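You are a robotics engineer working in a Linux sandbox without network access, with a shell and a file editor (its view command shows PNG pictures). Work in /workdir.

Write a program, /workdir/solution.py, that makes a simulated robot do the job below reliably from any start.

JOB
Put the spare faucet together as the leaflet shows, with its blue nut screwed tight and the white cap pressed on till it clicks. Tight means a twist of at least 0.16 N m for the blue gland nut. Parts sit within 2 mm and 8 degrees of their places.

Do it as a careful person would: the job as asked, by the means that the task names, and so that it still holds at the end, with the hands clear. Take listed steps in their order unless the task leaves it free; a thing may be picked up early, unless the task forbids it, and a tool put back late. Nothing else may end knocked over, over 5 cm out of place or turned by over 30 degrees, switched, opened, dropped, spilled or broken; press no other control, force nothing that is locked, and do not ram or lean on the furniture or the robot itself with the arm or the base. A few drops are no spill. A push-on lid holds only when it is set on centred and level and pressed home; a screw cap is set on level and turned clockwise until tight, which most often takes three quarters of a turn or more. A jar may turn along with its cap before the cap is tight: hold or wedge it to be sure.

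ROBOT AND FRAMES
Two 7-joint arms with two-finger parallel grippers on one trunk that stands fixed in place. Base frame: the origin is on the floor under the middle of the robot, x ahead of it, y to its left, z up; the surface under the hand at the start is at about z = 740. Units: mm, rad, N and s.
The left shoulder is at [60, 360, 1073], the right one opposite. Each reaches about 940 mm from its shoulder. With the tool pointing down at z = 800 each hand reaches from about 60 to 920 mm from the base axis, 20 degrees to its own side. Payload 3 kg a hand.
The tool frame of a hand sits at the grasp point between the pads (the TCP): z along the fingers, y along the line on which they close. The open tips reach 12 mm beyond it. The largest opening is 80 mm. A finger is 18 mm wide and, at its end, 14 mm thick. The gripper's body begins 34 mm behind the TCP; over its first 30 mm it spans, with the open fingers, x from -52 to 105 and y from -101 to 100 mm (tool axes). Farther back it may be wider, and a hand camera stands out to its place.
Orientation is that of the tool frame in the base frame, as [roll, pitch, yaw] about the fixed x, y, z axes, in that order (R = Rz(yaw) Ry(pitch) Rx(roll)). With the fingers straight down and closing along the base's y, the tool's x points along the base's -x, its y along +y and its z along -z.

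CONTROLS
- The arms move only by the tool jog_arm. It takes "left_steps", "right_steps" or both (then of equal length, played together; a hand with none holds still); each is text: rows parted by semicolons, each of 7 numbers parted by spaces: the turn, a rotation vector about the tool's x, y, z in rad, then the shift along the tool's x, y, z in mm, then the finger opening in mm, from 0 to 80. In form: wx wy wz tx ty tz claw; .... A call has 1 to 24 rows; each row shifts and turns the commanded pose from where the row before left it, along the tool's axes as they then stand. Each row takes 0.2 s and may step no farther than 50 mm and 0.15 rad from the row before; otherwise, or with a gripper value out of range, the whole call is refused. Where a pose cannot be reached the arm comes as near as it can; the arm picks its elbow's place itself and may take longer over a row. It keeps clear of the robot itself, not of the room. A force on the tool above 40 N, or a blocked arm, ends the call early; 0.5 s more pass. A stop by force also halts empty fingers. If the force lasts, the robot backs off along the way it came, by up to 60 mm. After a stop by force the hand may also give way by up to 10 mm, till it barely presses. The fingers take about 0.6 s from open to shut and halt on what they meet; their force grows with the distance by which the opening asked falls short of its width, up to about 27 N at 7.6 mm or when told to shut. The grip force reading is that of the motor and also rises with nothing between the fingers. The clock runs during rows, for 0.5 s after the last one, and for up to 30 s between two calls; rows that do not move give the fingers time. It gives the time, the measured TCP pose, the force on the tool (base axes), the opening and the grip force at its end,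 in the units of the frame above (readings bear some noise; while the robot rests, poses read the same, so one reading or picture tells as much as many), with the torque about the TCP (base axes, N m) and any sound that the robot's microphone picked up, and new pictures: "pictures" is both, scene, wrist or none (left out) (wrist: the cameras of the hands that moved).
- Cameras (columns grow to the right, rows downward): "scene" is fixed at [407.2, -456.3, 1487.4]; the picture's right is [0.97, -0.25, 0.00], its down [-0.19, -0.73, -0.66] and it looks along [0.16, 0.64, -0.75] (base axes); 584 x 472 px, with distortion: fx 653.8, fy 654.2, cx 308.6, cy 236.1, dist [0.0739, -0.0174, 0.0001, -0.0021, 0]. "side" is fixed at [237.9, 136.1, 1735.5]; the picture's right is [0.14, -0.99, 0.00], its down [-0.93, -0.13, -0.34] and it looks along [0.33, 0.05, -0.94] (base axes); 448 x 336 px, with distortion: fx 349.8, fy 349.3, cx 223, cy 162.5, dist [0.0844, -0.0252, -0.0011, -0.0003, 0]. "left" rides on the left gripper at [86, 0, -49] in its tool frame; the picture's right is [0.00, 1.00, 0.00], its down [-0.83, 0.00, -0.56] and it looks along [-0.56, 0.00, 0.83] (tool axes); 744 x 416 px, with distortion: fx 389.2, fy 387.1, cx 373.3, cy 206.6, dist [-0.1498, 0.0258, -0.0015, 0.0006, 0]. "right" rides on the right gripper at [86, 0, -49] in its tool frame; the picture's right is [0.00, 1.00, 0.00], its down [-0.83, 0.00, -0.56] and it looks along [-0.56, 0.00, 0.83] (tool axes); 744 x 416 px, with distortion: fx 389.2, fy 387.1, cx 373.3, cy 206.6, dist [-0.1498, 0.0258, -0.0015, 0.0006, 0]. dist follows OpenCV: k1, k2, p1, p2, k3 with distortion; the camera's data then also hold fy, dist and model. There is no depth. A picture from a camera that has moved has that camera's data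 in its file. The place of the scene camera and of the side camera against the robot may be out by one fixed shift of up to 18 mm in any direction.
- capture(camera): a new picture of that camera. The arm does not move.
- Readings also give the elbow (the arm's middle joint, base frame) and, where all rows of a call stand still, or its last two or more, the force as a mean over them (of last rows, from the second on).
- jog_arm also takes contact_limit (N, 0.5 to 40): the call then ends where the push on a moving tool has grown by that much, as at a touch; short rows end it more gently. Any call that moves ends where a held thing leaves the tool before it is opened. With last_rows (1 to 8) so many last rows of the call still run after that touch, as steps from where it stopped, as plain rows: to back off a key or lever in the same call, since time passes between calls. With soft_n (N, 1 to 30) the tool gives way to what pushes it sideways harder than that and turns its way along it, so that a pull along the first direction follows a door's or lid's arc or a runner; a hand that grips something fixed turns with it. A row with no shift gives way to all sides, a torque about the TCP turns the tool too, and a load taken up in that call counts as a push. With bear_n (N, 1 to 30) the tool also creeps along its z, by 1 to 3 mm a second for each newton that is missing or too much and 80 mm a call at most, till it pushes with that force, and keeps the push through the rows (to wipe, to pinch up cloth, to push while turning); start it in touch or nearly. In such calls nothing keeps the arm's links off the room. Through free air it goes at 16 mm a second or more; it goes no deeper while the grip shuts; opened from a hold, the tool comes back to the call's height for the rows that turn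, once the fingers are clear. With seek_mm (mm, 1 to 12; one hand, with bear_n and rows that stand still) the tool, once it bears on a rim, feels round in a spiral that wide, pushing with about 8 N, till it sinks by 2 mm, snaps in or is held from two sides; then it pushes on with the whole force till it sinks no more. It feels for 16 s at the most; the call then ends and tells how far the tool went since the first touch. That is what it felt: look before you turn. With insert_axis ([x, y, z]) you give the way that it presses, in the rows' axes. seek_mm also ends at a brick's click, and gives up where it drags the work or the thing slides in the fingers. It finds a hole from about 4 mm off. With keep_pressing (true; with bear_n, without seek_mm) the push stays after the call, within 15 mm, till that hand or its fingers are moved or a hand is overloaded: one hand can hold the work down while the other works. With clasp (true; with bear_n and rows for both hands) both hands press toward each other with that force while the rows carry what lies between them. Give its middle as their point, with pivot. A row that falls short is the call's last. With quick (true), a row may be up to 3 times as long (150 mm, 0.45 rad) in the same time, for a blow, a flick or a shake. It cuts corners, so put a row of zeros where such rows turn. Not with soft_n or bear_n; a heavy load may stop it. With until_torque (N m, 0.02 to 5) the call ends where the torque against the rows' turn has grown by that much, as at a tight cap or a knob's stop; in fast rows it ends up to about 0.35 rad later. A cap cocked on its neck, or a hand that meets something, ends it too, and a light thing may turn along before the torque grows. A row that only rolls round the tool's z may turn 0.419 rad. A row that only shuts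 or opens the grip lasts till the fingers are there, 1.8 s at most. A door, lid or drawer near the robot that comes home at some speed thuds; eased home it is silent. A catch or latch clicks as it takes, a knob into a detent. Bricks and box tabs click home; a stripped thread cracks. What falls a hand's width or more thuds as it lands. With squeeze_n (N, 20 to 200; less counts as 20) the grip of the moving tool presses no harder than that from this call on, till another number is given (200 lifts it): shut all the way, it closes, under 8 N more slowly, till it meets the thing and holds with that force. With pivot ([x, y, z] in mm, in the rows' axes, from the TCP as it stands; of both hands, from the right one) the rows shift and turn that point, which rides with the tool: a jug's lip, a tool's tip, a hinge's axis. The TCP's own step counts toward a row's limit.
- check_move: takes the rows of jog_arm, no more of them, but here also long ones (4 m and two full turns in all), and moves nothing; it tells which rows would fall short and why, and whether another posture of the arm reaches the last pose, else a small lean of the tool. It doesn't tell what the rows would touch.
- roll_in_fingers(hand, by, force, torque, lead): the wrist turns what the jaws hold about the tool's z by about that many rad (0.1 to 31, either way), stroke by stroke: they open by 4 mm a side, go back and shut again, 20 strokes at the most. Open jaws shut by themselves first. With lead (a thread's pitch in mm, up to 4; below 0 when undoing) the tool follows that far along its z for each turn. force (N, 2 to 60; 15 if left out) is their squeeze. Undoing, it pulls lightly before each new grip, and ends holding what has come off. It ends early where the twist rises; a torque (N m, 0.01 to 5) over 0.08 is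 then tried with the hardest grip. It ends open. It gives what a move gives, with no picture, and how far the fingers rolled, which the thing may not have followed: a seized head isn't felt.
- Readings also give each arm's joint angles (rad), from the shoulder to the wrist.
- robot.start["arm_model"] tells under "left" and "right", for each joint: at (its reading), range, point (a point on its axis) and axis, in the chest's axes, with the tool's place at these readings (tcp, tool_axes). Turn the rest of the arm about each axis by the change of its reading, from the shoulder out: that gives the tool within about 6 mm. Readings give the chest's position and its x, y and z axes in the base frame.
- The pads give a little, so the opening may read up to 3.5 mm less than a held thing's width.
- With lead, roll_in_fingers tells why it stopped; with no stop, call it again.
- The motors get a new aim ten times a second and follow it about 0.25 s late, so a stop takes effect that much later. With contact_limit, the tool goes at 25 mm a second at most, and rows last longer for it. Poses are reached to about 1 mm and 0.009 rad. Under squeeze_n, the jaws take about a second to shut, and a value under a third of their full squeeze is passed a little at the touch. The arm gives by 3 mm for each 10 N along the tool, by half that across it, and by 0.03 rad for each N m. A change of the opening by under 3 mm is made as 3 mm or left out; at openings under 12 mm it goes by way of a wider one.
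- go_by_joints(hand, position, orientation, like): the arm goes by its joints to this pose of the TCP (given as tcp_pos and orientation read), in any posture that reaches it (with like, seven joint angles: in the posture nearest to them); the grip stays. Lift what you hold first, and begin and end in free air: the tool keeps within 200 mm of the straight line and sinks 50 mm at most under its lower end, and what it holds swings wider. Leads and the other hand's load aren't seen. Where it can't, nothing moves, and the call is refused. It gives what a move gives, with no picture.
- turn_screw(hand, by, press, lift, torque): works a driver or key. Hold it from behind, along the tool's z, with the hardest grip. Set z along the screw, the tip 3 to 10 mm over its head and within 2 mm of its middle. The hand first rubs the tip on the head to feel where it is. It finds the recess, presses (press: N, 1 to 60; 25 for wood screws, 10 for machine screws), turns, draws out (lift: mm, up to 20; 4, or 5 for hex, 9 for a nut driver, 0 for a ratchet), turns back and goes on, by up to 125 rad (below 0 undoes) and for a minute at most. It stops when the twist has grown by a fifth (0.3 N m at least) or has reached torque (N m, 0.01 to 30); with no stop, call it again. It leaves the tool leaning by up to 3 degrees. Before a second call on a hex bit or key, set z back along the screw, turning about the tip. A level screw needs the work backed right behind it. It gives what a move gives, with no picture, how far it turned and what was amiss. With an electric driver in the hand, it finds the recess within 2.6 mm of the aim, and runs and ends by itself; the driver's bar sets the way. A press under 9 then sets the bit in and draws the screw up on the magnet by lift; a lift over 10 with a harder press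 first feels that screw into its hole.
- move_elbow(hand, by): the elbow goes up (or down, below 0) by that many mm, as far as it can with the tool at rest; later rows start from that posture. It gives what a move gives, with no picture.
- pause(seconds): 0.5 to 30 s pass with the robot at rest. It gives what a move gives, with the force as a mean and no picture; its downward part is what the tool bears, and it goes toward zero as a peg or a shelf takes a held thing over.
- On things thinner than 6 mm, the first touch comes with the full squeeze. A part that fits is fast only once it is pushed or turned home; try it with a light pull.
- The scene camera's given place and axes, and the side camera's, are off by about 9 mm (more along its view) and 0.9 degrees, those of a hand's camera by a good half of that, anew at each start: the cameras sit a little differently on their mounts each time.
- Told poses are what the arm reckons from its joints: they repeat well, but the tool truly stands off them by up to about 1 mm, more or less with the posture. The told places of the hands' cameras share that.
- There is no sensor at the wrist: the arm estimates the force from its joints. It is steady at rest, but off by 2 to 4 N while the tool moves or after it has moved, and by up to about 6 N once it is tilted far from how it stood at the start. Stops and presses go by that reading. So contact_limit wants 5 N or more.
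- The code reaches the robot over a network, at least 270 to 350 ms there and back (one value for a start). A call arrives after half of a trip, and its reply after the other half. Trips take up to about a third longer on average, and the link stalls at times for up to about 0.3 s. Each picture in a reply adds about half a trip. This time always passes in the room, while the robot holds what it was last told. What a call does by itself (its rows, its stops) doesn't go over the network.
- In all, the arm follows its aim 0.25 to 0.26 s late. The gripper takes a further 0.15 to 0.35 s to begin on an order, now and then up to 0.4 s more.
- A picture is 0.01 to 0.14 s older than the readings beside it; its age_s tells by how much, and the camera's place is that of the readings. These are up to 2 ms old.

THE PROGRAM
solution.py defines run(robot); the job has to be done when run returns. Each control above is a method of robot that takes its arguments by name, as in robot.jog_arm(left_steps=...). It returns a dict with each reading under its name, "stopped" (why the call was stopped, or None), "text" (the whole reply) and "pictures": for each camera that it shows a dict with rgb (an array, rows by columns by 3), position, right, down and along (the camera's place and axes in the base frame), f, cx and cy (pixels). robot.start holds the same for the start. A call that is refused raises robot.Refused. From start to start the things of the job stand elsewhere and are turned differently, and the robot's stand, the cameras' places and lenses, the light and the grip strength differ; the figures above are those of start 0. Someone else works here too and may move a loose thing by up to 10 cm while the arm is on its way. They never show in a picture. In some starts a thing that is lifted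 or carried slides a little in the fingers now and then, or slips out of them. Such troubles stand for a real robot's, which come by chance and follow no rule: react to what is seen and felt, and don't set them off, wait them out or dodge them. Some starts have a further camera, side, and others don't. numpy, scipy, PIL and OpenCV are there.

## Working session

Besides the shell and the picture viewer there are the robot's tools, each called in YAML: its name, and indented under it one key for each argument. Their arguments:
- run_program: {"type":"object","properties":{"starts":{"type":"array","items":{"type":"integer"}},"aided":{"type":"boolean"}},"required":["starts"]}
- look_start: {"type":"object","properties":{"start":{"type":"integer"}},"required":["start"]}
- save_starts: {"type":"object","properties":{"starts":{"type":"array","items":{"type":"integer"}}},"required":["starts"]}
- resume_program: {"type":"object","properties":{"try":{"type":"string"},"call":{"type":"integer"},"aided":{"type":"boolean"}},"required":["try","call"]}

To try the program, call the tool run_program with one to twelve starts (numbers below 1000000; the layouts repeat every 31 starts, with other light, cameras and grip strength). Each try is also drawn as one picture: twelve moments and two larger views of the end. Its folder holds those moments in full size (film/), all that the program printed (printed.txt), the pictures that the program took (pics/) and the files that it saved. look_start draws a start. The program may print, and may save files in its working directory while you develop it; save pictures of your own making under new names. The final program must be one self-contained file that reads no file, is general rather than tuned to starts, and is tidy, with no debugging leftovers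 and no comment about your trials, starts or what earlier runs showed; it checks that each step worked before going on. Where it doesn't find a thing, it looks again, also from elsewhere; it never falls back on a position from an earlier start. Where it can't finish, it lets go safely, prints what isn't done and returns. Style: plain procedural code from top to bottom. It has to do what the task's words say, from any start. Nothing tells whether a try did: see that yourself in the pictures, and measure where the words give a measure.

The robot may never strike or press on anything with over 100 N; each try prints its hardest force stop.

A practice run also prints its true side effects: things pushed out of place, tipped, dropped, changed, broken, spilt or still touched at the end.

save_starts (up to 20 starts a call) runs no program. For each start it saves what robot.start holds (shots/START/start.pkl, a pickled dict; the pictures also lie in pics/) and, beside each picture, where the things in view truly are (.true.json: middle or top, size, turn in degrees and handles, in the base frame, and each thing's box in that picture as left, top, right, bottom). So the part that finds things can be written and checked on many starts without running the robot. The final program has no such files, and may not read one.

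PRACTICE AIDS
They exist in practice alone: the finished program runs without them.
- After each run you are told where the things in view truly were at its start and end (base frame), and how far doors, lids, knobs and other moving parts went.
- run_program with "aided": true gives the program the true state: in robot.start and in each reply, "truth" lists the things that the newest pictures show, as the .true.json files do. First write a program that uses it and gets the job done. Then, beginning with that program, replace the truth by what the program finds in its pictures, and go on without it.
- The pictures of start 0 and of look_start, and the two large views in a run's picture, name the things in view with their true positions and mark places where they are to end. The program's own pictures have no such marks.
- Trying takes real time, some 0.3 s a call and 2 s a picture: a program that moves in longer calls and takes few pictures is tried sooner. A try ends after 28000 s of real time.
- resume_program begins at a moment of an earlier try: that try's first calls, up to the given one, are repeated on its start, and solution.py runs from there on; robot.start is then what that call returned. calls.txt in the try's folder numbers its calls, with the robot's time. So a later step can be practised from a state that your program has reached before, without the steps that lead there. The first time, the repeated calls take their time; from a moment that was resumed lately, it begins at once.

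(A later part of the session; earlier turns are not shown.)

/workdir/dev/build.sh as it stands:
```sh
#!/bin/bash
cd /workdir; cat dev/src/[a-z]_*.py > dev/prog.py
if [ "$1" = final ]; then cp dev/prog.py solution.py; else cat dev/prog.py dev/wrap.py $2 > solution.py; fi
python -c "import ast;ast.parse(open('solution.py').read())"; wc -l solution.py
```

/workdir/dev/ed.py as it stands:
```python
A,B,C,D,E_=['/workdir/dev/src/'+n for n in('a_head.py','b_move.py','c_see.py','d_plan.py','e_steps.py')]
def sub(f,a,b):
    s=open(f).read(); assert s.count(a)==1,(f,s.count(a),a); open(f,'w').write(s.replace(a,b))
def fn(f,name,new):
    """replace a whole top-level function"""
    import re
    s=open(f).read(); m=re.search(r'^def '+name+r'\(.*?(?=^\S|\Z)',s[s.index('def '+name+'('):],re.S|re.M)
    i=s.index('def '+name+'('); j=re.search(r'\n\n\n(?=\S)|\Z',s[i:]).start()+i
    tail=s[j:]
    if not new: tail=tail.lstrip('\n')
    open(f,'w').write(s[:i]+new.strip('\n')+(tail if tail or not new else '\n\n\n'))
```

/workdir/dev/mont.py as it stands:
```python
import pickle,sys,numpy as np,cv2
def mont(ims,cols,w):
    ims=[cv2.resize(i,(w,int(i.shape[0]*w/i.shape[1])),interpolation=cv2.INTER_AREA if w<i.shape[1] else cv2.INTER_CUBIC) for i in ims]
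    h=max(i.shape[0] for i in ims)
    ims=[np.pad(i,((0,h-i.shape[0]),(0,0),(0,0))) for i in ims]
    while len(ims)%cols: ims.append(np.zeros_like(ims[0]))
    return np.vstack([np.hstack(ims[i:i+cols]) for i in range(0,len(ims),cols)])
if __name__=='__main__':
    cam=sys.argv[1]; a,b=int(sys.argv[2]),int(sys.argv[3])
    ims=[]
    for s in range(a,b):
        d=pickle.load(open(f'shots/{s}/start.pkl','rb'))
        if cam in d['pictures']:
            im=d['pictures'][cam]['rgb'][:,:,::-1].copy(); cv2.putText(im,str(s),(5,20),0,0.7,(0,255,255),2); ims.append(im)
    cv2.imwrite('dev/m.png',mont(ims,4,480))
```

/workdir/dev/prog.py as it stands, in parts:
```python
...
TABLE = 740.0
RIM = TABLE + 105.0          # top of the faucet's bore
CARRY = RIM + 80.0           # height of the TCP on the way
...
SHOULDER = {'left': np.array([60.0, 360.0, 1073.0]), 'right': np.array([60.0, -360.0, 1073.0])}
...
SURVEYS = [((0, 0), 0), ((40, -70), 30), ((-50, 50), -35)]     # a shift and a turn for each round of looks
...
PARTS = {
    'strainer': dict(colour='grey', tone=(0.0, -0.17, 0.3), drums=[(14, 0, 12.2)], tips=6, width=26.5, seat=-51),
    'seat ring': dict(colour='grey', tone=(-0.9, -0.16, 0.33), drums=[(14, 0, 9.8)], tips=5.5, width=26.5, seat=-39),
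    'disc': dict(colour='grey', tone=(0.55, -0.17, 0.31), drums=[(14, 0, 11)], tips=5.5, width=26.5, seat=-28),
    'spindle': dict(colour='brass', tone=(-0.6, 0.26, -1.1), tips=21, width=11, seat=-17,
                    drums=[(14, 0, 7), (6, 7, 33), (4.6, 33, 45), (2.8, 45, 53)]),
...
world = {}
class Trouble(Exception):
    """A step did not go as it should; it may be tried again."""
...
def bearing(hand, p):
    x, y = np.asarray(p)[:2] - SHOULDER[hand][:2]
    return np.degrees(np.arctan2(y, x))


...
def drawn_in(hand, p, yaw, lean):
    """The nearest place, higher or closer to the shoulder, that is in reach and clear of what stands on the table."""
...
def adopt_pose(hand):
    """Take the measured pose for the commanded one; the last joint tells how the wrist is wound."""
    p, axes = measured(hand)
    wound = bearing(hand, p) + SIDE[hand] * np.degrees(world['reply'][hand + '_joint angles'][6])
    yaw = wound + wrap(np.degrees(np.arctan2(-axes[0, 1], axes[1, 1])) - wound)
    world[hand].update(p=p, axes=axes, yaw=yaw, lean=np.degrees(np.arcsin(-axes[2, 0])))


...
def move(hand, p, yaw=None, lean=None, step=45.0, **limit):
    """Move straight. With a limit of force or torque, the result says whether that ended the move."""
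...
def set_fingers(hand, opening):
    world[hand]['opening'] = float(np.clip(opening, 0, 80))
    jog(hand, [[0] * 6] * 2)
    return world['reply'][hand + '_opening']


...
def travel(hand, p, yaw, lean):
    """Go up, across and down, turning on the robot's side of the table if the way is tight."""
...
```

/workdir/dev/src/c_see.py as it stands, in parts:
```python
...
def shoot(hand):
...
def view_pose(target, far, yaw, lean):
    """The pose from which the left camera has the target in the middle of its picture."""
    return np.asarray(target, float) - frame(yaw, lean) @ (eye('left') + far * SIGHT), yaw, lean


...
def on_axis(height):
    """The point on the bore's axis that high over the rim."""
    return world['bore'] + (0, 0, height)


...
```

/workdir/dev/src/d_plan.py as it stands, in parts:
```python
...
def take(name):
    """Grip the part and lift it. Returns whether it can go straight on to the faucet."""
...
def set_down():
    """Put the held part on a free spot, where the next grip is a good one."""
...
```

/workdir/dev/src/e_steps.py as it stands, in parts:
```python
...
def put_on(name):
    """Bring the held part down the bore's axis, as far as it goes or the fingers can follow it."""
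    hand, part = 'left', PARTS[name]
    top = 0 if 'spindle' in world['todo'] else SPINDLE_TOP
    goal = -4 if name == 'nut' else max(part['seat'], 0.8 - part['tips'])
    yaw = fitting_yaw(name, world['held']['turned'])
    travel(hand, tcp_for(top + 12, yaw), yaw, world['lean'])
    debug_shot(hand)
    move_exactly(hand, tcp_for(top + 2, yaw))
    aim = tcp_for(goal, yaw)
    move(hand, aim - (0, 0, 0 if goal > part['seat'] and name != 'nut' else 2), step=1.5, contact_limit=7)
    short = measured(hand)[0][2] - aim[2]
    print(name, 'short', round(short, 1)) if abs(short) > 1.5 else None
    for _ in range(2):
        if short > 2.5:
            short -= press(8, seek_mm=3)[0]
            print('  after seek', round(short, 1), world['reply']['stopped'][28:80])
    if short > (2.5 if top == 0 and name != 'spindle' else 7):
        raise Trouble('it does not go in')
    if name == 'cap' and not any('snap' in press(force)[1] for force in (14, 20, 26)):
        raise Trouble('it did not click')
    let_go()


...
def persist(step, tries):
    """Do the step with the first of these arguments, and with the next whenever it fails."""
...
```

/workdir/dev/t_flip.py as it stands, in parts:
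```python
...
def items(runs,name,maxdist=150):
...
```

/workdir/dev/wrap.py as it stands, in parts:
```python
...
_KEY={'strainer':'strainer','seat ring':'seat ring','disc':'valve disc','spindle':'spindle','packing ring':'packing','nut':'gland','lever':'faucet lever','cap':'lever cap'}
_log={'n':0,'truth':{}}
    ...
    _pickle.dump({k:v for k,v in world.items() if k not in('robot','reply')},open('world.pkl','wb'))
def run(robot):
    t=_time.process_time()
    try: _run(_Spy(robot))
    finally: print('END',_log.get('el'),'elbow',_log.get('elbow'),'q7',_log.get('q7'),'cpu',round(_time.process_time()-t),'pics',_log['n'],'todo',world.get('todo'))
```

run_program:
  starts: [273,266,251,255,256,257]
  aided: true

```text
start 273: the program ran to its end; ended at 679 s after 419 calls; force stops 0; side effects: none; picture: runs/042_start273/film.png
truly, at the start (base frame, mm): steel strainer cup middle [737.0, 487.0, 746.0], turned 159.0 degrees; black seat ring middle [617.0, 78.0, 745.0], turned 6.0 degrees; white valve disc middle [461.0, 336.0, 745.0], turned -10.0 degrees; brass spindle middle [681.0, 281.0, 766.0], turned 29.0 degrees; red packing ring middle [627.0, 420.0, 745.0], turned -105.0 degrees; blue faucet lever middle [711.0, 58.0, 746.0], turned -130.0 degrees; blue gland nut middle [575.0, -21.0, 748.0], turned 77.0 degrees; white lever cap middle [623.0, 195.0, 746.0], turned -99.0 degrees; fan wheel middle [620.0, -360.0, 761.0], turned -90.0 degrees; blower side plate middle [787.0, -359.0, 765.0], turned -70.0 degrees
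truly, at the end (base frame, mm): steel strainer cup middle [720.0, 170.0, 800.0], turned 150.0 degrees; black seat ring middle [720.0, 170.0, 811.0], turned -14.0 degrees; white valve disc middle [720.0, 170.0, 822.0], turned 92.0 degrees; brass spindle middle [720.0, 170.0, 854.0], turned 91.0 degrees; red packing ring middle [720.0, 170.0, 841.0], turned -115.0 degrees; blue faucet lever middle [692.0, 169.0, 867.0], turned -179.0 degrees; blue gland nut middle [720.0, 170.0, 844.0], turned 121.0 degrees; white lever cap middle [720.0, 170.0, 880.0], turned -4.0 degrees; faucet leaflet middle [931.0, 292.0, 873.0], turned -77.0 degrees; fan wheel middle [620.0, -360.0, 761.0], turned -90.0 degrees
  calibrated left 7 0.52 [ 0.3  3.1 19.5]
prepared [720. 170.] -180.0 lean 0 missing []
  seen strainer 0.82 -0.89
disc short 1.5
  disc 2.1
  nut 1081 2
  plan cap l -50 31 relay 31 w17 r12 622 193 0 
   ~slid cap take 52 [ 1.9 -0.2 -1.1] tilt 0 yaw -99
   ~heard snap 665.3
END 11 elbow (409, 94.3) q7 2.238 cpu 17 pics 58 todo []

start 266: the program ran to its end; ended at 890 s after 558 calls; force stops 0; side effects: none; picture: runs/042_start266/film.png
truly, at the start (base frame, mm): steel strainer cup middle [567.0, 297.0, 746.0], turned 49.0 degrees; black seat ring middle [751.0, 191.0, 745.0], turned -114.0 degrees; white valve disc middle [657.0, 6.0, 745.0], turned 52.0 degrees; brass spindle middle [553.0, -236.0, 766.0], turned 14.0 degrees; red packing ring middle [621.0, 85.0, 745.0], turned 60.0 degrees; blue faucet lever middle [806.0, -79.0, 746.0], turned 97.0 degrees; blue gland nut middle [673.0, -68.0, 748.0], turned 35.0 degrees; white lever cap middle [814.0, 168.0, 746.0], turned 89.0 degrees; fan wheel middle [620.0, -460.0, 761.0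], turned -90.0 degrees
truly, at the end (base frame, mm): steel strainer cup middle [720.0, 70.0, 800.0], turned 37.0 degrees; black seat ring middle [719.0, 71.0, 811.0], turned -54.0 degrees; white valve disc middle [720.0, 70.0, 822.0], turned 90.0 degrees; brass spindle middle [720.0, 70.0, 854.0], turned 91.0 degrees; red packing ring middle [720.0, 70.0, 841.0], turned 141.0 degrees; blue faucet lever middle [692.0, 70.0, 867.0], turned -179.0 degrees; blue gland nut middle [720.0, 70.0, 844.0], turned 70.0 degrees; white lever cap middle [720.0, 70.0, 880.0], turned 70.0 degrees; fan wheel middle [620.0, -460.0, 761.0], turned -90.0 degrees; faucet leaflet middle [952.0, 173.0, 873.0], turned -91.0 degrees
  calibrated left 7 0.43 [ 1.3  0.4 -5.3]
prepared [719.7  70.3] -180.0 lean 0 missing []
  seen strainer 0.88 -0.9
  plan disc l 40 0  r5 656 5 0 
  plan disc l 50 16 relay 16 w26.5 r11 656 6 53 
  disc 0.5
  plan packing ring l -40 31 relay 31 w26.5 r9 621 86 0 
  out [-6. 10.  0.]
  nut 1077 2
  plan lever r 98 9 relay 9 w22  809 -106 98 
  calibrated right 7 0.61 [ 1.9 -1.   2.7]
   ~heard thud 744.2
   ~stop 744.2 stopped in row 14 (right hand): the held thing left the tool; the commanded pose is now the measured one [600.2, 370.3, 1020.0] 54.1
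lever: stopped in row 14 (right hand): the held thing left the tool; the commanded pose is now the measured one
   ~heard snap 874.7
END 9 elbow (369, 768.4) q7 2.072 cpu 26 pics 78 todo []

start 251: the program ran to its end; ended at 884 s after 558 calls; force stops 0; side effects: none; picture: runs/042_start251/film.png
truly, at the start (base frame, mm): steel strainer cup middle [539.0, 342.0, 746.0], turned -75.0 degrees; black seat ring middle [530.0, 124.0, 745.0], turned -103.0 degrees; white valve disc middle [650.0, 0.0, 745.0], turned -175.0 degrees; brass spindle middle [688.0, -217.0, 766.0], turned -114.0 degrees; red packing ring middle [681.0, 219.0, 745.0], turned -86.0 degrees; blue faucet lever middle [569.0, -98.0, 746.0], turned 53.0 degrees; blue gland nut middle [566.0, 241.0, 748.0], turned -95.0 degrees; white lever cap middle [495.0, 222.0, 746.0], turned -8.0 degrees
truly, at the end (base frame, mm): steel strainer cup middle [670.0, 120.0, 800.0], turned -76.0 degrees; black seat ring middle [670.0, 120.0, 811.0], turned -54.0 degrees; white valve disc middle [670.0, 120.0, 822.0], turned 89.0 degrees; red packing ring middle [670.0, 120.0, 841.0], turned -7.0 degrees; blue faucet lever middle [642.0, 119.0, 867.0], turned -179.0 degrees; blue gland nut middle [670.0, 120.0, 844.0], turned -62.0 degrees; white lever cap middle [670.0, 120.0, 880.0], turned 12.0 degrees; fan wheel middle [570.0, -410.0, 761.0], turned -90.0 degrees
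  calibrated left 7 0.4 [-3.3 -7.3  4. ]
prepared [669.6 119.4] -180.0 lean 0 missing []
  disc -0.5
  plan spindle r 10 0 relay 0 w11  686 -217 0 
  calibrated right 7 0.36 [  0.7   0.1 -11.2]
   ~heard thud 294.2
   ~stop 294.2 stopped in row 11 (right hand): the held thing left the tool; the commanded pose is now the measured one [600.2, 369.8, 1020.2] 43.0
spindle: stopped in row 11 (right hand): the held thing left the tool; the commanded pose is now the measured one
  plan spindle r 164 -48 relay 32 w11  413 3 164 90
  nut 1087 2
   ~slid lever put_on 66 [0.1 0.5 1.9] tilt 4 yaw 1
   ~heard snap 864.7
END 19 elbow (363, 305.9) q7 1.791 cpu 20 pics 74 todo []

start 255: the program ran to its end; ended at 754 s after 471 calls; force stops 0; side effects: none; picture: runs/042_start255/film.png
truly, at the start (base frame, mm): steel strainer cup middle [829.0, 213.0, 746.0], turned 89.0 degrees; black seat ring middle [721.0, -204.0, 745.0], turned 164.0 degrees; white valve disc middle [749.0, -32.0, 745.0], turned 88.0 degrees; brass spindle middle [868.0, -150.0, 766.0], turned 29.0 degrees; red packing ring middle [844.0, 274.0, 745.0], turned 86.0 degrees; blue faucet lever middle [658.0, -96.0, 746.0], turned -109.0 degrees; blue gland nut middle [746.0, 184.0, 748.0], turned 87.0 degrees; white lever cap middle [593.0, 13.0, 746.0], turned 91.0 degrees; fan wheel middle [670.0, -460.0, 761.0], turned -90.0 degrees
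truly, at the end (base frame, mm): steel strainer cup middle [770.0, 70.0, 800.0], turned 42.0 degrees; black seat ring middle [770.0, 70.0, 811.0], turned -138.0 degrees; white valve disc middle [770.0, 70.0, 822.0], turned 89.0 degrees; brass spindle middle [904.0, -105.0, 749.0], turned -104.0 degrees; red packing ring middle [844.0, 274.0, 745.0], turned 86.0 degrees; blue faucet lever middle [658.0, -96.0, 746.0], turned -109.0 degrees; blue gland nut middle [746.0, 184.0, 748.0], turned 87.0 degrees; white lever cap middle [593.0, 13.0, 746.0], turned 91.0 degrees; fan wheel middle [670.0, -460.0, 761.0], turned -90.0 degrees
  calibrated left 7 0.44 [ 2.4  4.4 -0.3]
prepared [769.5  69.6] -180.0 lean 0 missing []
  seen strainer 0.82 -0.83
  plan seat ring r 10 0 relay 0 w26.5  721 -206 0 
  calibrated right 7 0.29 [ 2.5 -3.3 -2.8]
  plan disc r 70 0 relay 0 w26.5  749 -30 0 
  seen disc 0.88 -0.19
  disc -1.7
  plan spindle r 10 16 relay 16 w11  874 -152 0 
   ~heard thud 393.0
   ~stop 393.0 stopped in row 5 (right hand): the held thing left the tool; the commanded pose is now the measured one [600.6, 369.6, 1019.8] 44.0
spindle: stopped in row 5 (right hand): the held thing left the tool; the commanded pose is now the measured one
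spindle: no hand can get at it
spindle: no hand can get at it
spindle: no hand can get at it
spindle: no hand can get at it
spindle: no hand can get at it
spindle: no hand can get at it
spindle: no hand can get at it
Not done: spindle, packing ring, nut, lever, cap (no hand can get at it)
END 4 elbow (368, 607.9) q7 2.909 cpu 22 pics 79 todo ['spindle', 'packing ring', 'nut', 'lever', 'cap']

start 256: the program ran to its end; ended at 656 s after 411 calls; force stops 0; side effects: none; picture: runs/042_start256/film.png
truly, at the start (base frame, mm): steel strainer cup middle [616.0, 262.0, 746.0], turned -73.0 degrees; black seat ring middle [610.0, -31.0, 745.0], turned 95.0 degrees; white valve disc middle [600.0, 355.0, 745.0], turned -64.0 degrees; brass spindle middle [503.0, -124.0, 766.0], turned -35.0 degrees; red packing ring middle [472.0, 117.0, 745.0], turned -56.0 degrees; blue faucet lever middle [565.0, -242.0, 746.0], turned -30.0 degrees; blue gland nut middle [668.0, 190.0, 748.0], turned -93.0 degrees; white lever cap middle [724.0, 407.0, 746.0], turned -1.0 degrees
truly, at the end (base frame, mm): steel strainer cup middle [720.0, 70.0, 800.0], turned -65.0 degrees; black seat ring middle [720.0, 70.0, 811.0], turned 125.0 degrees; white valve disc middle [720.0, 70.0, 822.0], turned 93.0 degrees; brass spindle middle [720.0, 70.0, 854.0], turned -1.0 degrees; red packing ring middle [720.0, 70.0, 841.0], turned -25.0 degrees; blue faucet lever middle [692.0, 70.0, 867.0], turned 179.0 degrees; blue gland nut middle [720.0, 70.0, 844.0], turned -48.0 degrees; white lever cap middle [720.0, 70.0, 880.0], turned -1.0 degrees; fan wheel middle [620.0, -460.0, 761.0], turned -90.0 degrees
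  calibrated left 7 0.46 [ 2.5  0.4 -7.7]
prepared [719.8  69.9] -180.0 lean 0 missing []
  disc 2.7
   ~slid spindle put_on 34 [-0.5  0.3  2.1] tilt 0 yaw -37
spindle short 2.3
  nut 1076 2
   ~heard snap 639.8
END 8 elbow (402, 175.4) q7 2.634 cpu 13 pics 57 todo []

start 257: the program crashed; ended at 515 s after 347 calls; force stops 0; side effects: tp spindle is still touched; picture: runs/042_start257/film.png
truly, at the start (base frame, mm): steel strainer cup middle [476.0, 231.0, 746.0], turned 84.0 degrees; black seat ring middle [725.0, -170.0, 745.0], turned 143.0 degrees; white valve disc middle [694.0, -83.0, 745.0], turned -111.0 degrees; brass spindle middle [755.0, -84.0, 766.0], turned 1.0 degrees; red packing ring middle [546.0, 59.0, 745.0], turned -40.0 degrees; blue faucet lever middle [599.0, -204.0, 746.0], turned -107.0 degrees; blue gland nut middle [677.0, 222.0, 748.0], turned -72.0 degrees; white lever cap middle [646.0, -22.0, 746.0], turned -20.0 degrees
truly, at the end (base frame, mm): steel strainer cup middle [720.0, 70.0, 800.0], turned 105.0 degrees; black seat ring middle [720.0, 71.0, 811.0], turned -121.0 degrees; white valve disc middle [720.0, 71.0, 822.0], turned -90.0 degrees; brass spindle middle [720.0, 71.0, 854.0], turned 59.0 degrees; red packing ring middle [546.0, 59.0, 745.0], turned -40.0 degrees; blue faucet lever middle [599.0, -204.0, 746.0], turned -107.0 degrees; blue gland nut middle [677.0, 222.0, 748.0], turned -72.0 degrees; white lever cap middle [646.0, -22.0, 746.0], turned -20.0 degrees; faucet leaflet middle [963.0, 89.0, 873.0], turned -87.0 degrees; fan wheel middle [620.0, -460.0, 761.0], turned -90.0 degrees
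  calibrated left 7 0.43 [ 0.9  0.  -4.8]
prepared [719.7  69.9] -180.0 lean 0 missing []
   ~heard thud 105.9
   ~stop 105.9 stopped in row 2 (left hand): the held thing left the tool; the commanded pose is now the measured one [475.9, 230.2, 925.4] 0.0
strainer: stopped in row 2 (left hand): the held thing left the tool; the commanded pose is now the measured one
  plan seat ring r 20 0 relay 0 w26.5  725 -171 0 
  calibrated right 7 0.34 [-0.8  4.1 -9.6]
   ~heard thud 289.3
   ~stop 289.3 stopped in row 4 (right hand): the held thing left the tool; the commanded pose is now the measured one [600.4, 370.0, 1020.3] 43.0
seat ring: stopped in row 4 (right hand): the held thing left the tool; the commanded pose is now the measured one
  disc -1.6
  plan spindle r 20 0 relay 0 w11  753 -82 0 
   ~slid spindle put_on 59 [-0.9  0.4  4.1] tilt 0 yaw 17
spindle short 4.0
END 2 elbow (362, 304.3) q7 1.473 cpu 16 pics 59 todo ['spindle', 'packing ring', 'nut', 'lever', 'cap']
Traceback (most recent call last):
  File "solution.py", line 1357, in run
    try: _run(_Spy(robot))
         ~~~~^^^^^^^^^^^^^
  File "solution.py", line 1288, in run
    persist(fit, [[name]] * 8)
    ~~~~~~~^^^^^^^^^^^^^^^^^^^
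  File "solution.py", line 1234, in persist
    return step(*arguments)
  File "solution.py", line 1253, in fit
    put_on(name)
    ~~~~~~^^^^^^
  File "solution.py", line 1065, in put_on
    print('  after seek', round(short, 1), world['reply']['stopped'][28:80])
                                           ~~~~~~~~~~~~~~~~~~~~~~~~~^^^^^^^
TypeError: 'NoneType' object is not subscriptable
```

```bash
cd /workdir; ls runs/042_start255 | grep pkl | sed 's/.pkl//' | awk -F_ '{k=$2"_"$3; if(k!=p){printf "%s:%s ",$1,k}; p=k}'; echo; grep -n "held thing" -B9 runs/042_start255/log.txt | cut -c1-140; python dev/lg.py 042_start255 2 43 44 47 49
```

```text
p001:strainer_survey p005:strainer_prepare p006:strainer_calibrate p013:strainer_approach p015:strainer_take p016:strainer_put p017:strainer_look p018:seatring_calibrate p025:seatring_approach p027:seatring_take p028:seatring_approach p030:seatring_take p031:seatring_put p032:seatring_look p033:disc_approach p035:disc_take p036:disc_approach p038:disc_take p039:disc_put p040:disc_look p042:spindle_approach p044:spindle_take p045:spindle_survey p049:spindle_inspect p050:spindle_survey p054:spindle_inspect p055:spindle_survey p059:spindle_inspect p060:spindle_survey p064:spindle_inspect p065:spindle_survey p069:spindle_inspect p070:spindle_survey p074:spindle_inspect p075:spindle_survey p079:spindle_inspect world:_ 
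214-255 378.5 move<glide<travel<approach r [873.8, -151.8, 925.5] y9.8 l16.1 F[-0.4, -1.4, 0.2] Tz-0.07 o27.8 e[ 366 -299 1168]   
215-256 380.1 move<glide<travel<approach r [874.0, -151.5, 831.0] y9.8 l16.1 F[0.3, -0.5, 1.0] Tz0.06 o27.8 e[ 377 -295 1119]   
216-258 382.0 move<move_exactly<approach<take r [867.3, -149.2, 826.1] y9.8 l16.2 F[0.8, -1.1, -0.2] Tz-0.04 o27.8 e[ 375 -295 1128]   
217-259 383.1 move<settle<move_exactly<approach r [868.3, -148.4, 824.7] y9.8 l16.1 F[-0.3, -0.2, -1.0] Tz-0.04 o27.8 e[ 376 -295 1125]   
218-260 384.1 move<settle<move_exactly<approach r [868.1, -148.6, 825.6] y9.8 l16.1 F[-0.8, -0.4, -1.1] Tz-0.22 o27.8 e[ 376 -295 1126]   
219-262 386.2 move<take<fit<persist r [868.1, -149.4, 797.3] y9.8 l16.1 F[-1.3, -1.5, 0.6] Tz-0.1 o27.8 e[ 378 -293 1106]   
220-263 388.0 move<lower<take<fit r [868.5, -149.6, 776.2] y9.8 l16.1 F[0.1, -0.6, 1.5] Tz-0.04 o27.8 e[ 379 -291 1088] {'contact_limit': 9}
221-264 389.0 move<settle<lower<take r [867.7, -148.7, 775.3] y9.8 l16.1 F[-0.4, -0.5, 0.9] Tz0.06 o27.8 e[ 379 -291 1088]   
222-265 390.6 set_fingers<take<fit<persist r [867.7, -148.8, 775.3] y9.8 l16.1 F[-0.8, -0.4, 1.0] Tz0.03 o11.1 e[ 379 -291 1088]   
223:267 393.0 move<glide<rise<take r [867.2, -148.6, 924.7] y9.8 l16.0 F[0.1, -1.2, -0.4] Tz-0.03 o0.0 e[ 364 -302 1178]  thud stopped in ro
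```

View /workdir/dev/m.png

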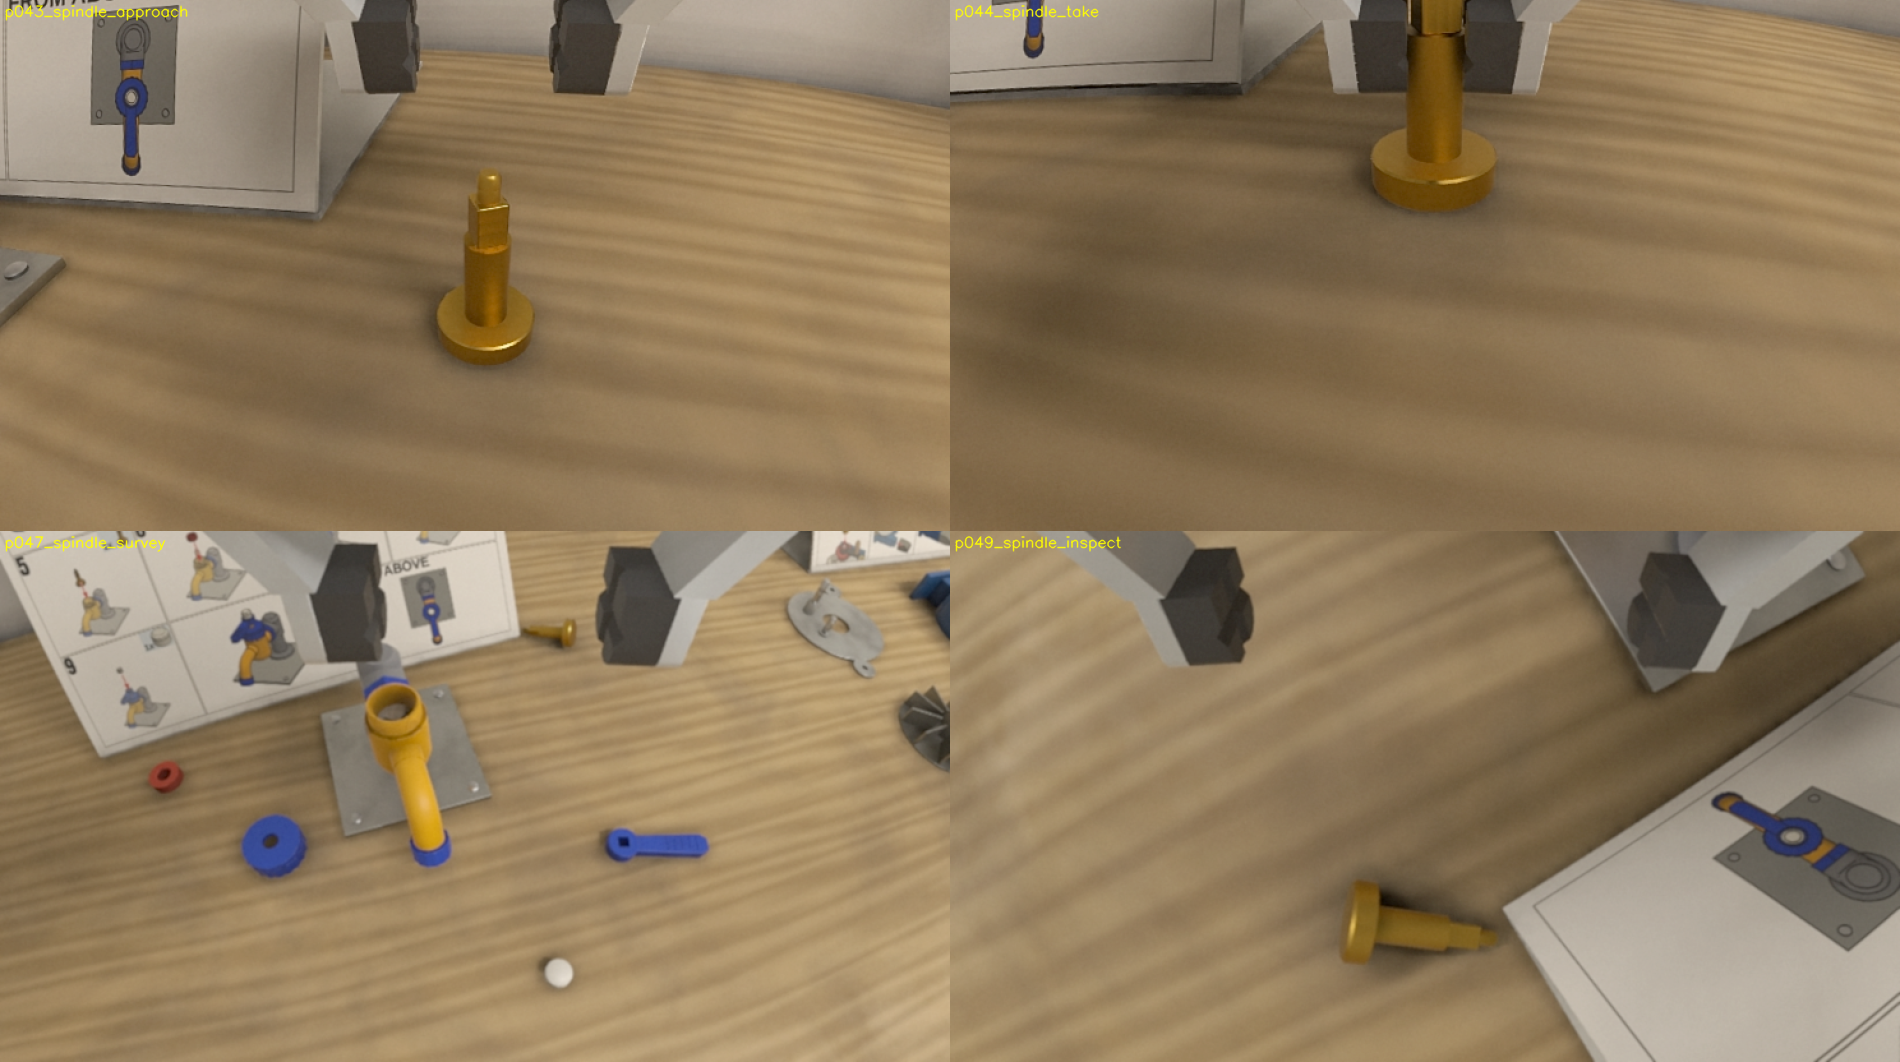

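```bash
cd /workdir; python - <<'EOF'
import sys; sys.path.insert(0,'/workdir/dev')
from ed import *
sub(E_,"round(short, 1), world['reply']['stopped'][28:80])","round(short, 1))")
EOF
cat > dev/x_drop.py <<'EOF'

import builtins as _b
def print(*a,**k): _b.print(*a,file=open('detail.txt','a'))
def _say(*a): _b.print(*a); print('#',*a)
def _truth(name):
    t=_log['truth']; t=[v for k,v in t.items() if _KEY[name] in k]
    return t[0] if t else None
def _fetch(name):
    for k in range(6):
        if take(name): return k
        set_down()
    raise Trouble('it could not be brought to lie as needed')
def _run(robot):
    world.clear()
    world.update(robot=robot, reply=robot.start, parts={}, todo=list(PARTS), failed=[], fixed=np.zeros((0, 3)), brought=None, fallen=None, screwed=0.0)
    for hand in SHOULDER:
        world[hand] = dict(opening=80.0, mount=np.zeros(6)); adopt_pose(hand)
    persist(prepare, SURVEYS)
    rng=np.random.default_rng(int(world['bore'][0]*1000))
    for name in _NAMES:
        world['todo']=[name]+[n for n in PARTS if n!=name]; world['fallen']=None; line=name+':'
        for k in range(_DROPS+1):
            n0=_log['n']
            try:
                persist(_fetch,[[name]]*4); t=_truth(name)
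                good=t['tilt']<10 or (t['tilt']>170 and name in('seat ring','disc','packing ring'))
                if k: line+=f" {'ok' if good else 'WRONG'}({_log['n']-n0})"
            except (Lost,Trouble) as e:
                line+=f" FAIL p{n0} {e}"; world['parts'].pop(name,None); break
            if k==_DROPS: set_down(); break
            try:
                h='left'; arm=world[h]; a=arm['p'].copy(); b=on_axis(CARRY-RIM); f=min(1,max(0,rng.uniform(-0.3,1.05))); p=a+f*(b-a)+(0,0,rng.uniform(-60,0)*(f==0))
                lean=arm['lean']+rng.uniform(0,30); move(h,p+(0,0,10),None,lean)
                arm['opening']=world['held']['width']+17; move(h,p+np.r_[rng.normal(0,12,2),10])
            except Trouble as e: print('real slip',e)
            world.pop('held',None); world['parts'].pop(name,None); set_fingers('left',60)
            _log['truth'].clear(); shoot('left'); p,yaw,lean=view_pose(np.r_[p[:2],TABLE],400,bearing('left',p),-10); travel('left',drawn_in('left',p,yaw,lean),yaw,lean); shoot('left'); t=_truth(name)
            line+=' | '+(f"{np.round(np.array(t['centre'])-on_axis(-105)).astype(int).tolist()} t{t['tilt']}" if t else '?')
        _say(line)
EOF
(cat dev/x_drop.py; echo "_NAMES=list(PARTS); _DROPS=3") > /tmp/x.py; sed -i "s/^def run(robot):\$/&/" dev/wrap.py; dev/build.sh dev /tmp/x.py
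```

```text
1398 solution.py
```

run_program:
  starts: [258,259]
  aided: true

```text
start 258: the program ran to its end; ended at 1863 s after 1188 calls; force stops 0; side effects: tp nut is still touched; tp spindle was dropped, not set down; picture: runs/043_start258/film.png
truly, at the start (base frame, mm): steel strainer cup middle [650.0, 326.0, 746.0], turned -64.0 degrees; black seat ring middle [582.0, 164.0, 745.0], turned -110.0 degrees; white valve disc middle [549.0, 309.0, 745.0], turned 94.0 degrees; brass spindle middle [627.0, 236.0, 766.0], turned -137.0 degrees; red packing ring middle [633.0, 452.0, 745.0], turned 138.0 degrees; blue faucet lever middle [698.0, -88.0, 746.0], turned -22.0 degrees; blue gland nut middle [730.0, 51.0, 748.0], turned -21.0 degrees; white lever cap middle [567.0, 118.0, 746.0], turned 74.0 degrees
truly, at the end (base frame, mm): steel strainer cup middle [582.0, 98.0, 746.0], turned 83.0 degrees; black seat ring middle [720.0, 170.0, 808.0], turned -85.0 degrees; white valve disc middle [731.0, -494.0, 754.0], turned -133.0 degrees; brass spindle middle [490.0, 19.0, 766.0], turned -77.0 degrees; red packing ring middle [756.0, 225.0, 750.0], turned 58.0 degrees; blue faucet lever middle [698.0, -88.0, 746.0], turned -22.0 degrees; blue gland nut middle [812.0, 356.0, 922.0], turned 73.0 degrees; white lever cap middle [567.0, 118.0, 746.0], turned 74.0 degrees; faucet leaflet middle [959.0, 114.0, 873.0], turned -93.0 degrees; fan wheel middle [620.0, -360.0, 761.0], turned -90.0 degrees
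strainer: | [-29, 77, 6] t180 ok(19) | [-138, -73, 6] t0 FAIL p38 the strainer is nowhere to be seen
seat ring: | [-139, -2, 5] t0 ok(8) | [0, -1, 68] t75 FAIL p65 the seat ring is nowhere to be seen
disc: | [-115, 113, 5] t0 ok(9) | [11, -665, 14] t90 FAIL p99 the disc is nowhere to be seen
spindle: | [-54, 199, 9] t104 ok(16) | [21, -119, 9] t103 ok(16) | [-135, -223, 9] t104 ok(16)
packing ring: | [36, 55, 10] t180 FAIL p173 no hand can get at it
nut: | [129, 177, 8] t180 FAIL p201 the arm fell short of its aim
lever: FAIL p210 the arm fell short of its aim
cap: FAIL p210 the arm fell short of its aim

start 259: the program ran to its end; ended at 2379 s after 1615 calls; force stops 0; side effects: none; picture: runs/043_start259/film.png
truly, at the start (base frame, mm): steel strainer cup middle [718.0, 259.0, 746.0], turned -98.0 degrees; black seat ring middle [522.0, -174.0, 745.0], turned 22.0 degrees; white valve disc middle [494.0, 181.0, 745.0], turned 173.0 degrees; brass spindle middle [577.0, -191.0, 766.0], turned 81.0 degrees; red packing ring middle [492.0, 277.0, 745.0], turned -79.0 degrees; blue faucet lever middle [740.0, -187.0, 746.0], turned -105.0 degrees; blue gland nut middle [646.0, -112.0, 748.0], turned -94.0 degrees; white lever cap middle [594.0, 190.0, 746.0], turned 89.0 degrees; faucet leaflet middle [917.0, 161.0, 873.0], turned -87.0 degrees
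truly, at the end (base frame, mm): steel strainer cup middle [797.0, 251.0, 746.0], turned 42.0 degrees; black seat ring middle [827.0, 54.0, 757.0], turned 84.0 degrees; white valve disc middle [667.0, 42.0, 754.0], turned -28.0 degrees; brass spindle middle [412.0, 0.0, 766.0], turned 126.0 degrees; red packing ring middle [591.0, 300.0, 745.0], turned -111.0 degrees; blue faucet lever middle [787.0, 0.0, 748.0], turned 13.0 degrees; blue gland nut middle [64.0, -153.0, 68.0], turned -4.0 degrees; white lever cap middle [497.0, -232.0, 749.0], turned -35.0 degrees; faucet leaflet middle [917.0, 161.0, 873.0], turned -87.0 degrees; fan wheel middle [620.0, -460.0, 761.0], turned -90.0 degrees
strainer: | [77, 180, 6] t180 FAIL p17 the strainer is nowhere to be seen
seat ring: | [-108, -119, 13] t90 ok(12) | [-38, -73, 5] t0 ok(8) | [107, -18, 17] t60 FAIL p58 the seat ring is nowhere to be seen
disc: | [-225, 101, 5] t0 ok(8) | [-53, -29, 14] t90 FAIL p85 no hand can get at it
spindle: | [-49, -299, 9] t104 ok(16) | [85, -98, 26] t0 FAIL p128 stopped in row 2 (left hand): the held thing left the tool; the commanded pose is now the measured one
packing ring: | [-70, 60, 5] t0 ok(11) | [-37, 126, 5] t180 ok(8) | [-51, 126, 5] t180 ok(8)
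nut: | [-656, -224, -672] t90 FAIL p220 the nut is nowhere to be seen
lever: | [67, -71, 8] t174 FAIL p240 no hand can get at it
cap: | [-174, 131, 6] t0 ok(9) | [-223, -303, 9] t90 FAIL p280 no hand can get at it
```

```bash
cd /workdir; grep -n "^# packing" -A22 runs/043_start258/detail.txt | cut -c1-190; echo; grep -n "^# disc" -A26 runs/043_start259/detail.txt | cut -c1-190; grep -n "^# lever" -A12 runs/043_start259/detail.txt | cut -c1-190; tail -14 runs/043_start258/log.txt | cut -c1-220
```

```text
28:# packing ring: | [36, 55, 10] t180 FAIL p173 no hand can get at it
29-  plan nut l 0 31 relay 31 w43.7  823 -15 0 
30-  plan nut l 0 31 relay 31 w43.7  825 -15 0 
31-   ~heard thud 1732.8
32-  via 54
33-  plan nut l -180 -48 relay 32 w43.7 r9 851 348 0 180
34-  via 52
35-nut: the arm fell short of its aim
36-# nut: | [129, 177, 8] t180 FAIL p201 the arm fell short of its aim
37-lever: the arm fell short of its aim
38-# lever: FAIL p210 the arm fell short of its aim
39-cap: the arm fell short of its aim
40-# cap: FAIL p210 the arm fell short of its aim
41-END 53 elbow (429, 1769.1) q7 2.915 cpu 90 pics 210 todo ['cap', 'strainer', 'seat ring', 'disc', 'spindle', 'packing ring', 'nut', 'lever']

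16:# disc: | [-225, 101, 5] t0 ok(8) | [-53, -29, 14] t90 FAIL p85 no hand can get at it
17-   ~heard thud 753.1
18-  plan spindle r 120 -34 relay -34 w11  671 -229 300 90
19-  plan spindle l -132 -48 relay 32 w11  473 25 228 90
20-   ~heard thud 979.9
21-  plan spindle r 50 31 relay 31 w11 r8 806 -27 0 
22-  via 60
23-  via 60
24-  calibrated right 7 0.64 [-4.5  4.1 -1.7]
25-   ~heard thud 1142.1
26-   ~stop 1142.1 stopped in row 3 (right hand): the held thing left the tool; the commanded pose is now the measured one [600.1, 370.2, 1020.1] 80.0
27-spindle: stopped in row 3 (right hand): the held thing left the tool; the commanded pose is now the measured one
28-  via 60
29-  plan spindle l -164 -34 relay -34 w11  575 31 16 90
30-  plan spindle l -128 -48 relay 32 w11  471 20 232 90
31-   ~heard thud 1279.7
32-   ~stop 1279.7 stopped in row 8 (left hand): the held thing left the tool; the commanded pose is now the measured one [461.0, 12.1, 926.2] 0.0
33-spindle: stopped in row 8 (left hand): the held thing left the tool; the commanded pose is now the measured one
34-   ~stop 1324.0 stopped in row 4 (left hand): the arm was blocked (forearm on something outside); the commanded pose is now the measured one [437.0, 371.6, 1034.7] 28.1
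35-spindle: stopped in row 4 (left hand): the arm was blocked (forearm on something outside); the commanded pose is now the measured one
36-  plan spindle l -180 -48 relay 32 w11  401 5 180 90
37-   ~heard thud 1421.5
38-   ~stop 1421.5 stopped in row 2 (left hand): the held thing left the tool; the commanded pose is now the measured one [401.1, 5.0, 882.6] 0.0
39-spindle: stopped in row 2 (left hand): the held thing left the tool; the commanded pose is now the measured one
40-# spindle: | [-49, -299, 9] t104 ok(16) | [85, -98, 26] t0 FAIL p128 stopped in row 2 (left hand): the held thing left the tool; the commanded pose is now the measured one
41-   ~heard thud 1458.2
42-  plan packing ring l -40 16 relay 16 w26.5 r10 650 131 0 
61:# lever: | [67, -71, 8] t174 FAIL p240 no hand can get at it
62-   ~heard thud 2145.2
63-cap: no hand can get at it
64-cap: no hand can get at it
65-cap: no hand can get at it
66-cap: no hand can get at it
67-# cap: | [-174, 131, 6] t0 ok(9) | [-223, -303, 9] t90 FAIL p280 no hand can get at it
68-END 47 elbow (431, 1324.0) q7 3.163 cpu 113 pics 300 todo ['cap', 'strainer', 'seat ring', 'disc', 'spindle', 'packing ring', 'nut', 'lever']
1174 1842.2 move<lower<take<_fetch l [850.4, 348.1, 756.0] y-179.8 l-48.1 F[2.5, -1.3, 3.3] Tz0.0 o60.9 e[ 384  383 1110] {'contact_limit': 9}  
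1175 1843.2 move<settle<lower<take l [851.7, 348.0, 757.3] y-179.8 l-48.1 F[1.4, -0.8, 2.6] Tz0.02 o60.9 e[ 384  381 1109]   
1176 1845.4 set_fingers<take<_fetch<persist l [851.6, 348.0, 757.0] y-179.8 l-48.1 F[1.5, -0.8, 2.7] Tz0.0 o44.0 e[ 384  381 1109]   
1178 1848.0 move<glide<rise<take l [851.3, 348.9, 925.1] y-179.8 l-48.1 F[1.9, 1.3, 3.3] Tz-0.16 o44.0 e[ 364  333 1189]   
1179 1850.0 move<glide<travel<set_down l [831.2, 353.3, 926.3] y-172.4 l-41.8 F[2.3, 0.4, 4.7] Tz-0.06 o44.0 e[ 368  316 1174]   
1180 1851.1 move<glide<travel<set_down l [830.8, 354.4, 927.1] y-172.5 l-41.4 F[0.9, 1.3, 2.6] Tz-0.12 o44.0 e[ 369  326 1173]   
1181 1852.8 move<glide<travel<set_down l [828.0, 355.7, 926.8] y-172.0 l-41.1 F[2.0, 0.2, 2.5] Tz0.05 o44.0 e[ 368  327 1176]   
1182 1854.2 move<glide<travel<set_down l [827.0, 357.0, 928.8] y-171.5 l-40.9 F[1.2, 0.2, 2.5] Tz0.21 o44.0 e[ 368  328 1176]   
1183 1855.4 move<glide<travel<approach l [826.8, 356.5, 928.9] y-171.4 l-40.9 F[2.2, -0.4, 3.9] Tz0.34 o44.0 e[ 368  328 1177]   
1184 1857.1 move<glide<travel<set_down l [823.9, 356.9, 929.8] y-171.0 l-40.5 F[2.2, -1.1, 2.0] Tz0.14 o44.0 e[ 367  326 1180]   
1185 1859.6 move<glide<travel<approach l [819.2, 354.4, 930.4] y-169.0 l-40.3 F[1.7, 1.2, 3.4] Tz-0.04 o44.0 e[ 365  316 1182]   
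1186 1860.7 move<glide<travel<approach l [818.0, 357.6, 931.4] y-168.1 l-40.1 F[1.1, -0.3, 1.0] Tz-0.01 o44.0 e[ 364  317 1183]   
1187 1862.2 move<glide<travel<set_down l [816.8, 356.9, 931.2] y-168.1 l-40.1 F[2.0, 1.5, 2.9] Tz-0.07 o44.0 e[ 363  316 1185]   
1188 1863.3 move<glide<travel<set_down l [814.9, 357.2, 930.0] y-167.6 l-39.9 F[0.1, -1.1, 3.3] Tz0.1 o44.0 e[ 363  315 1187]   
```

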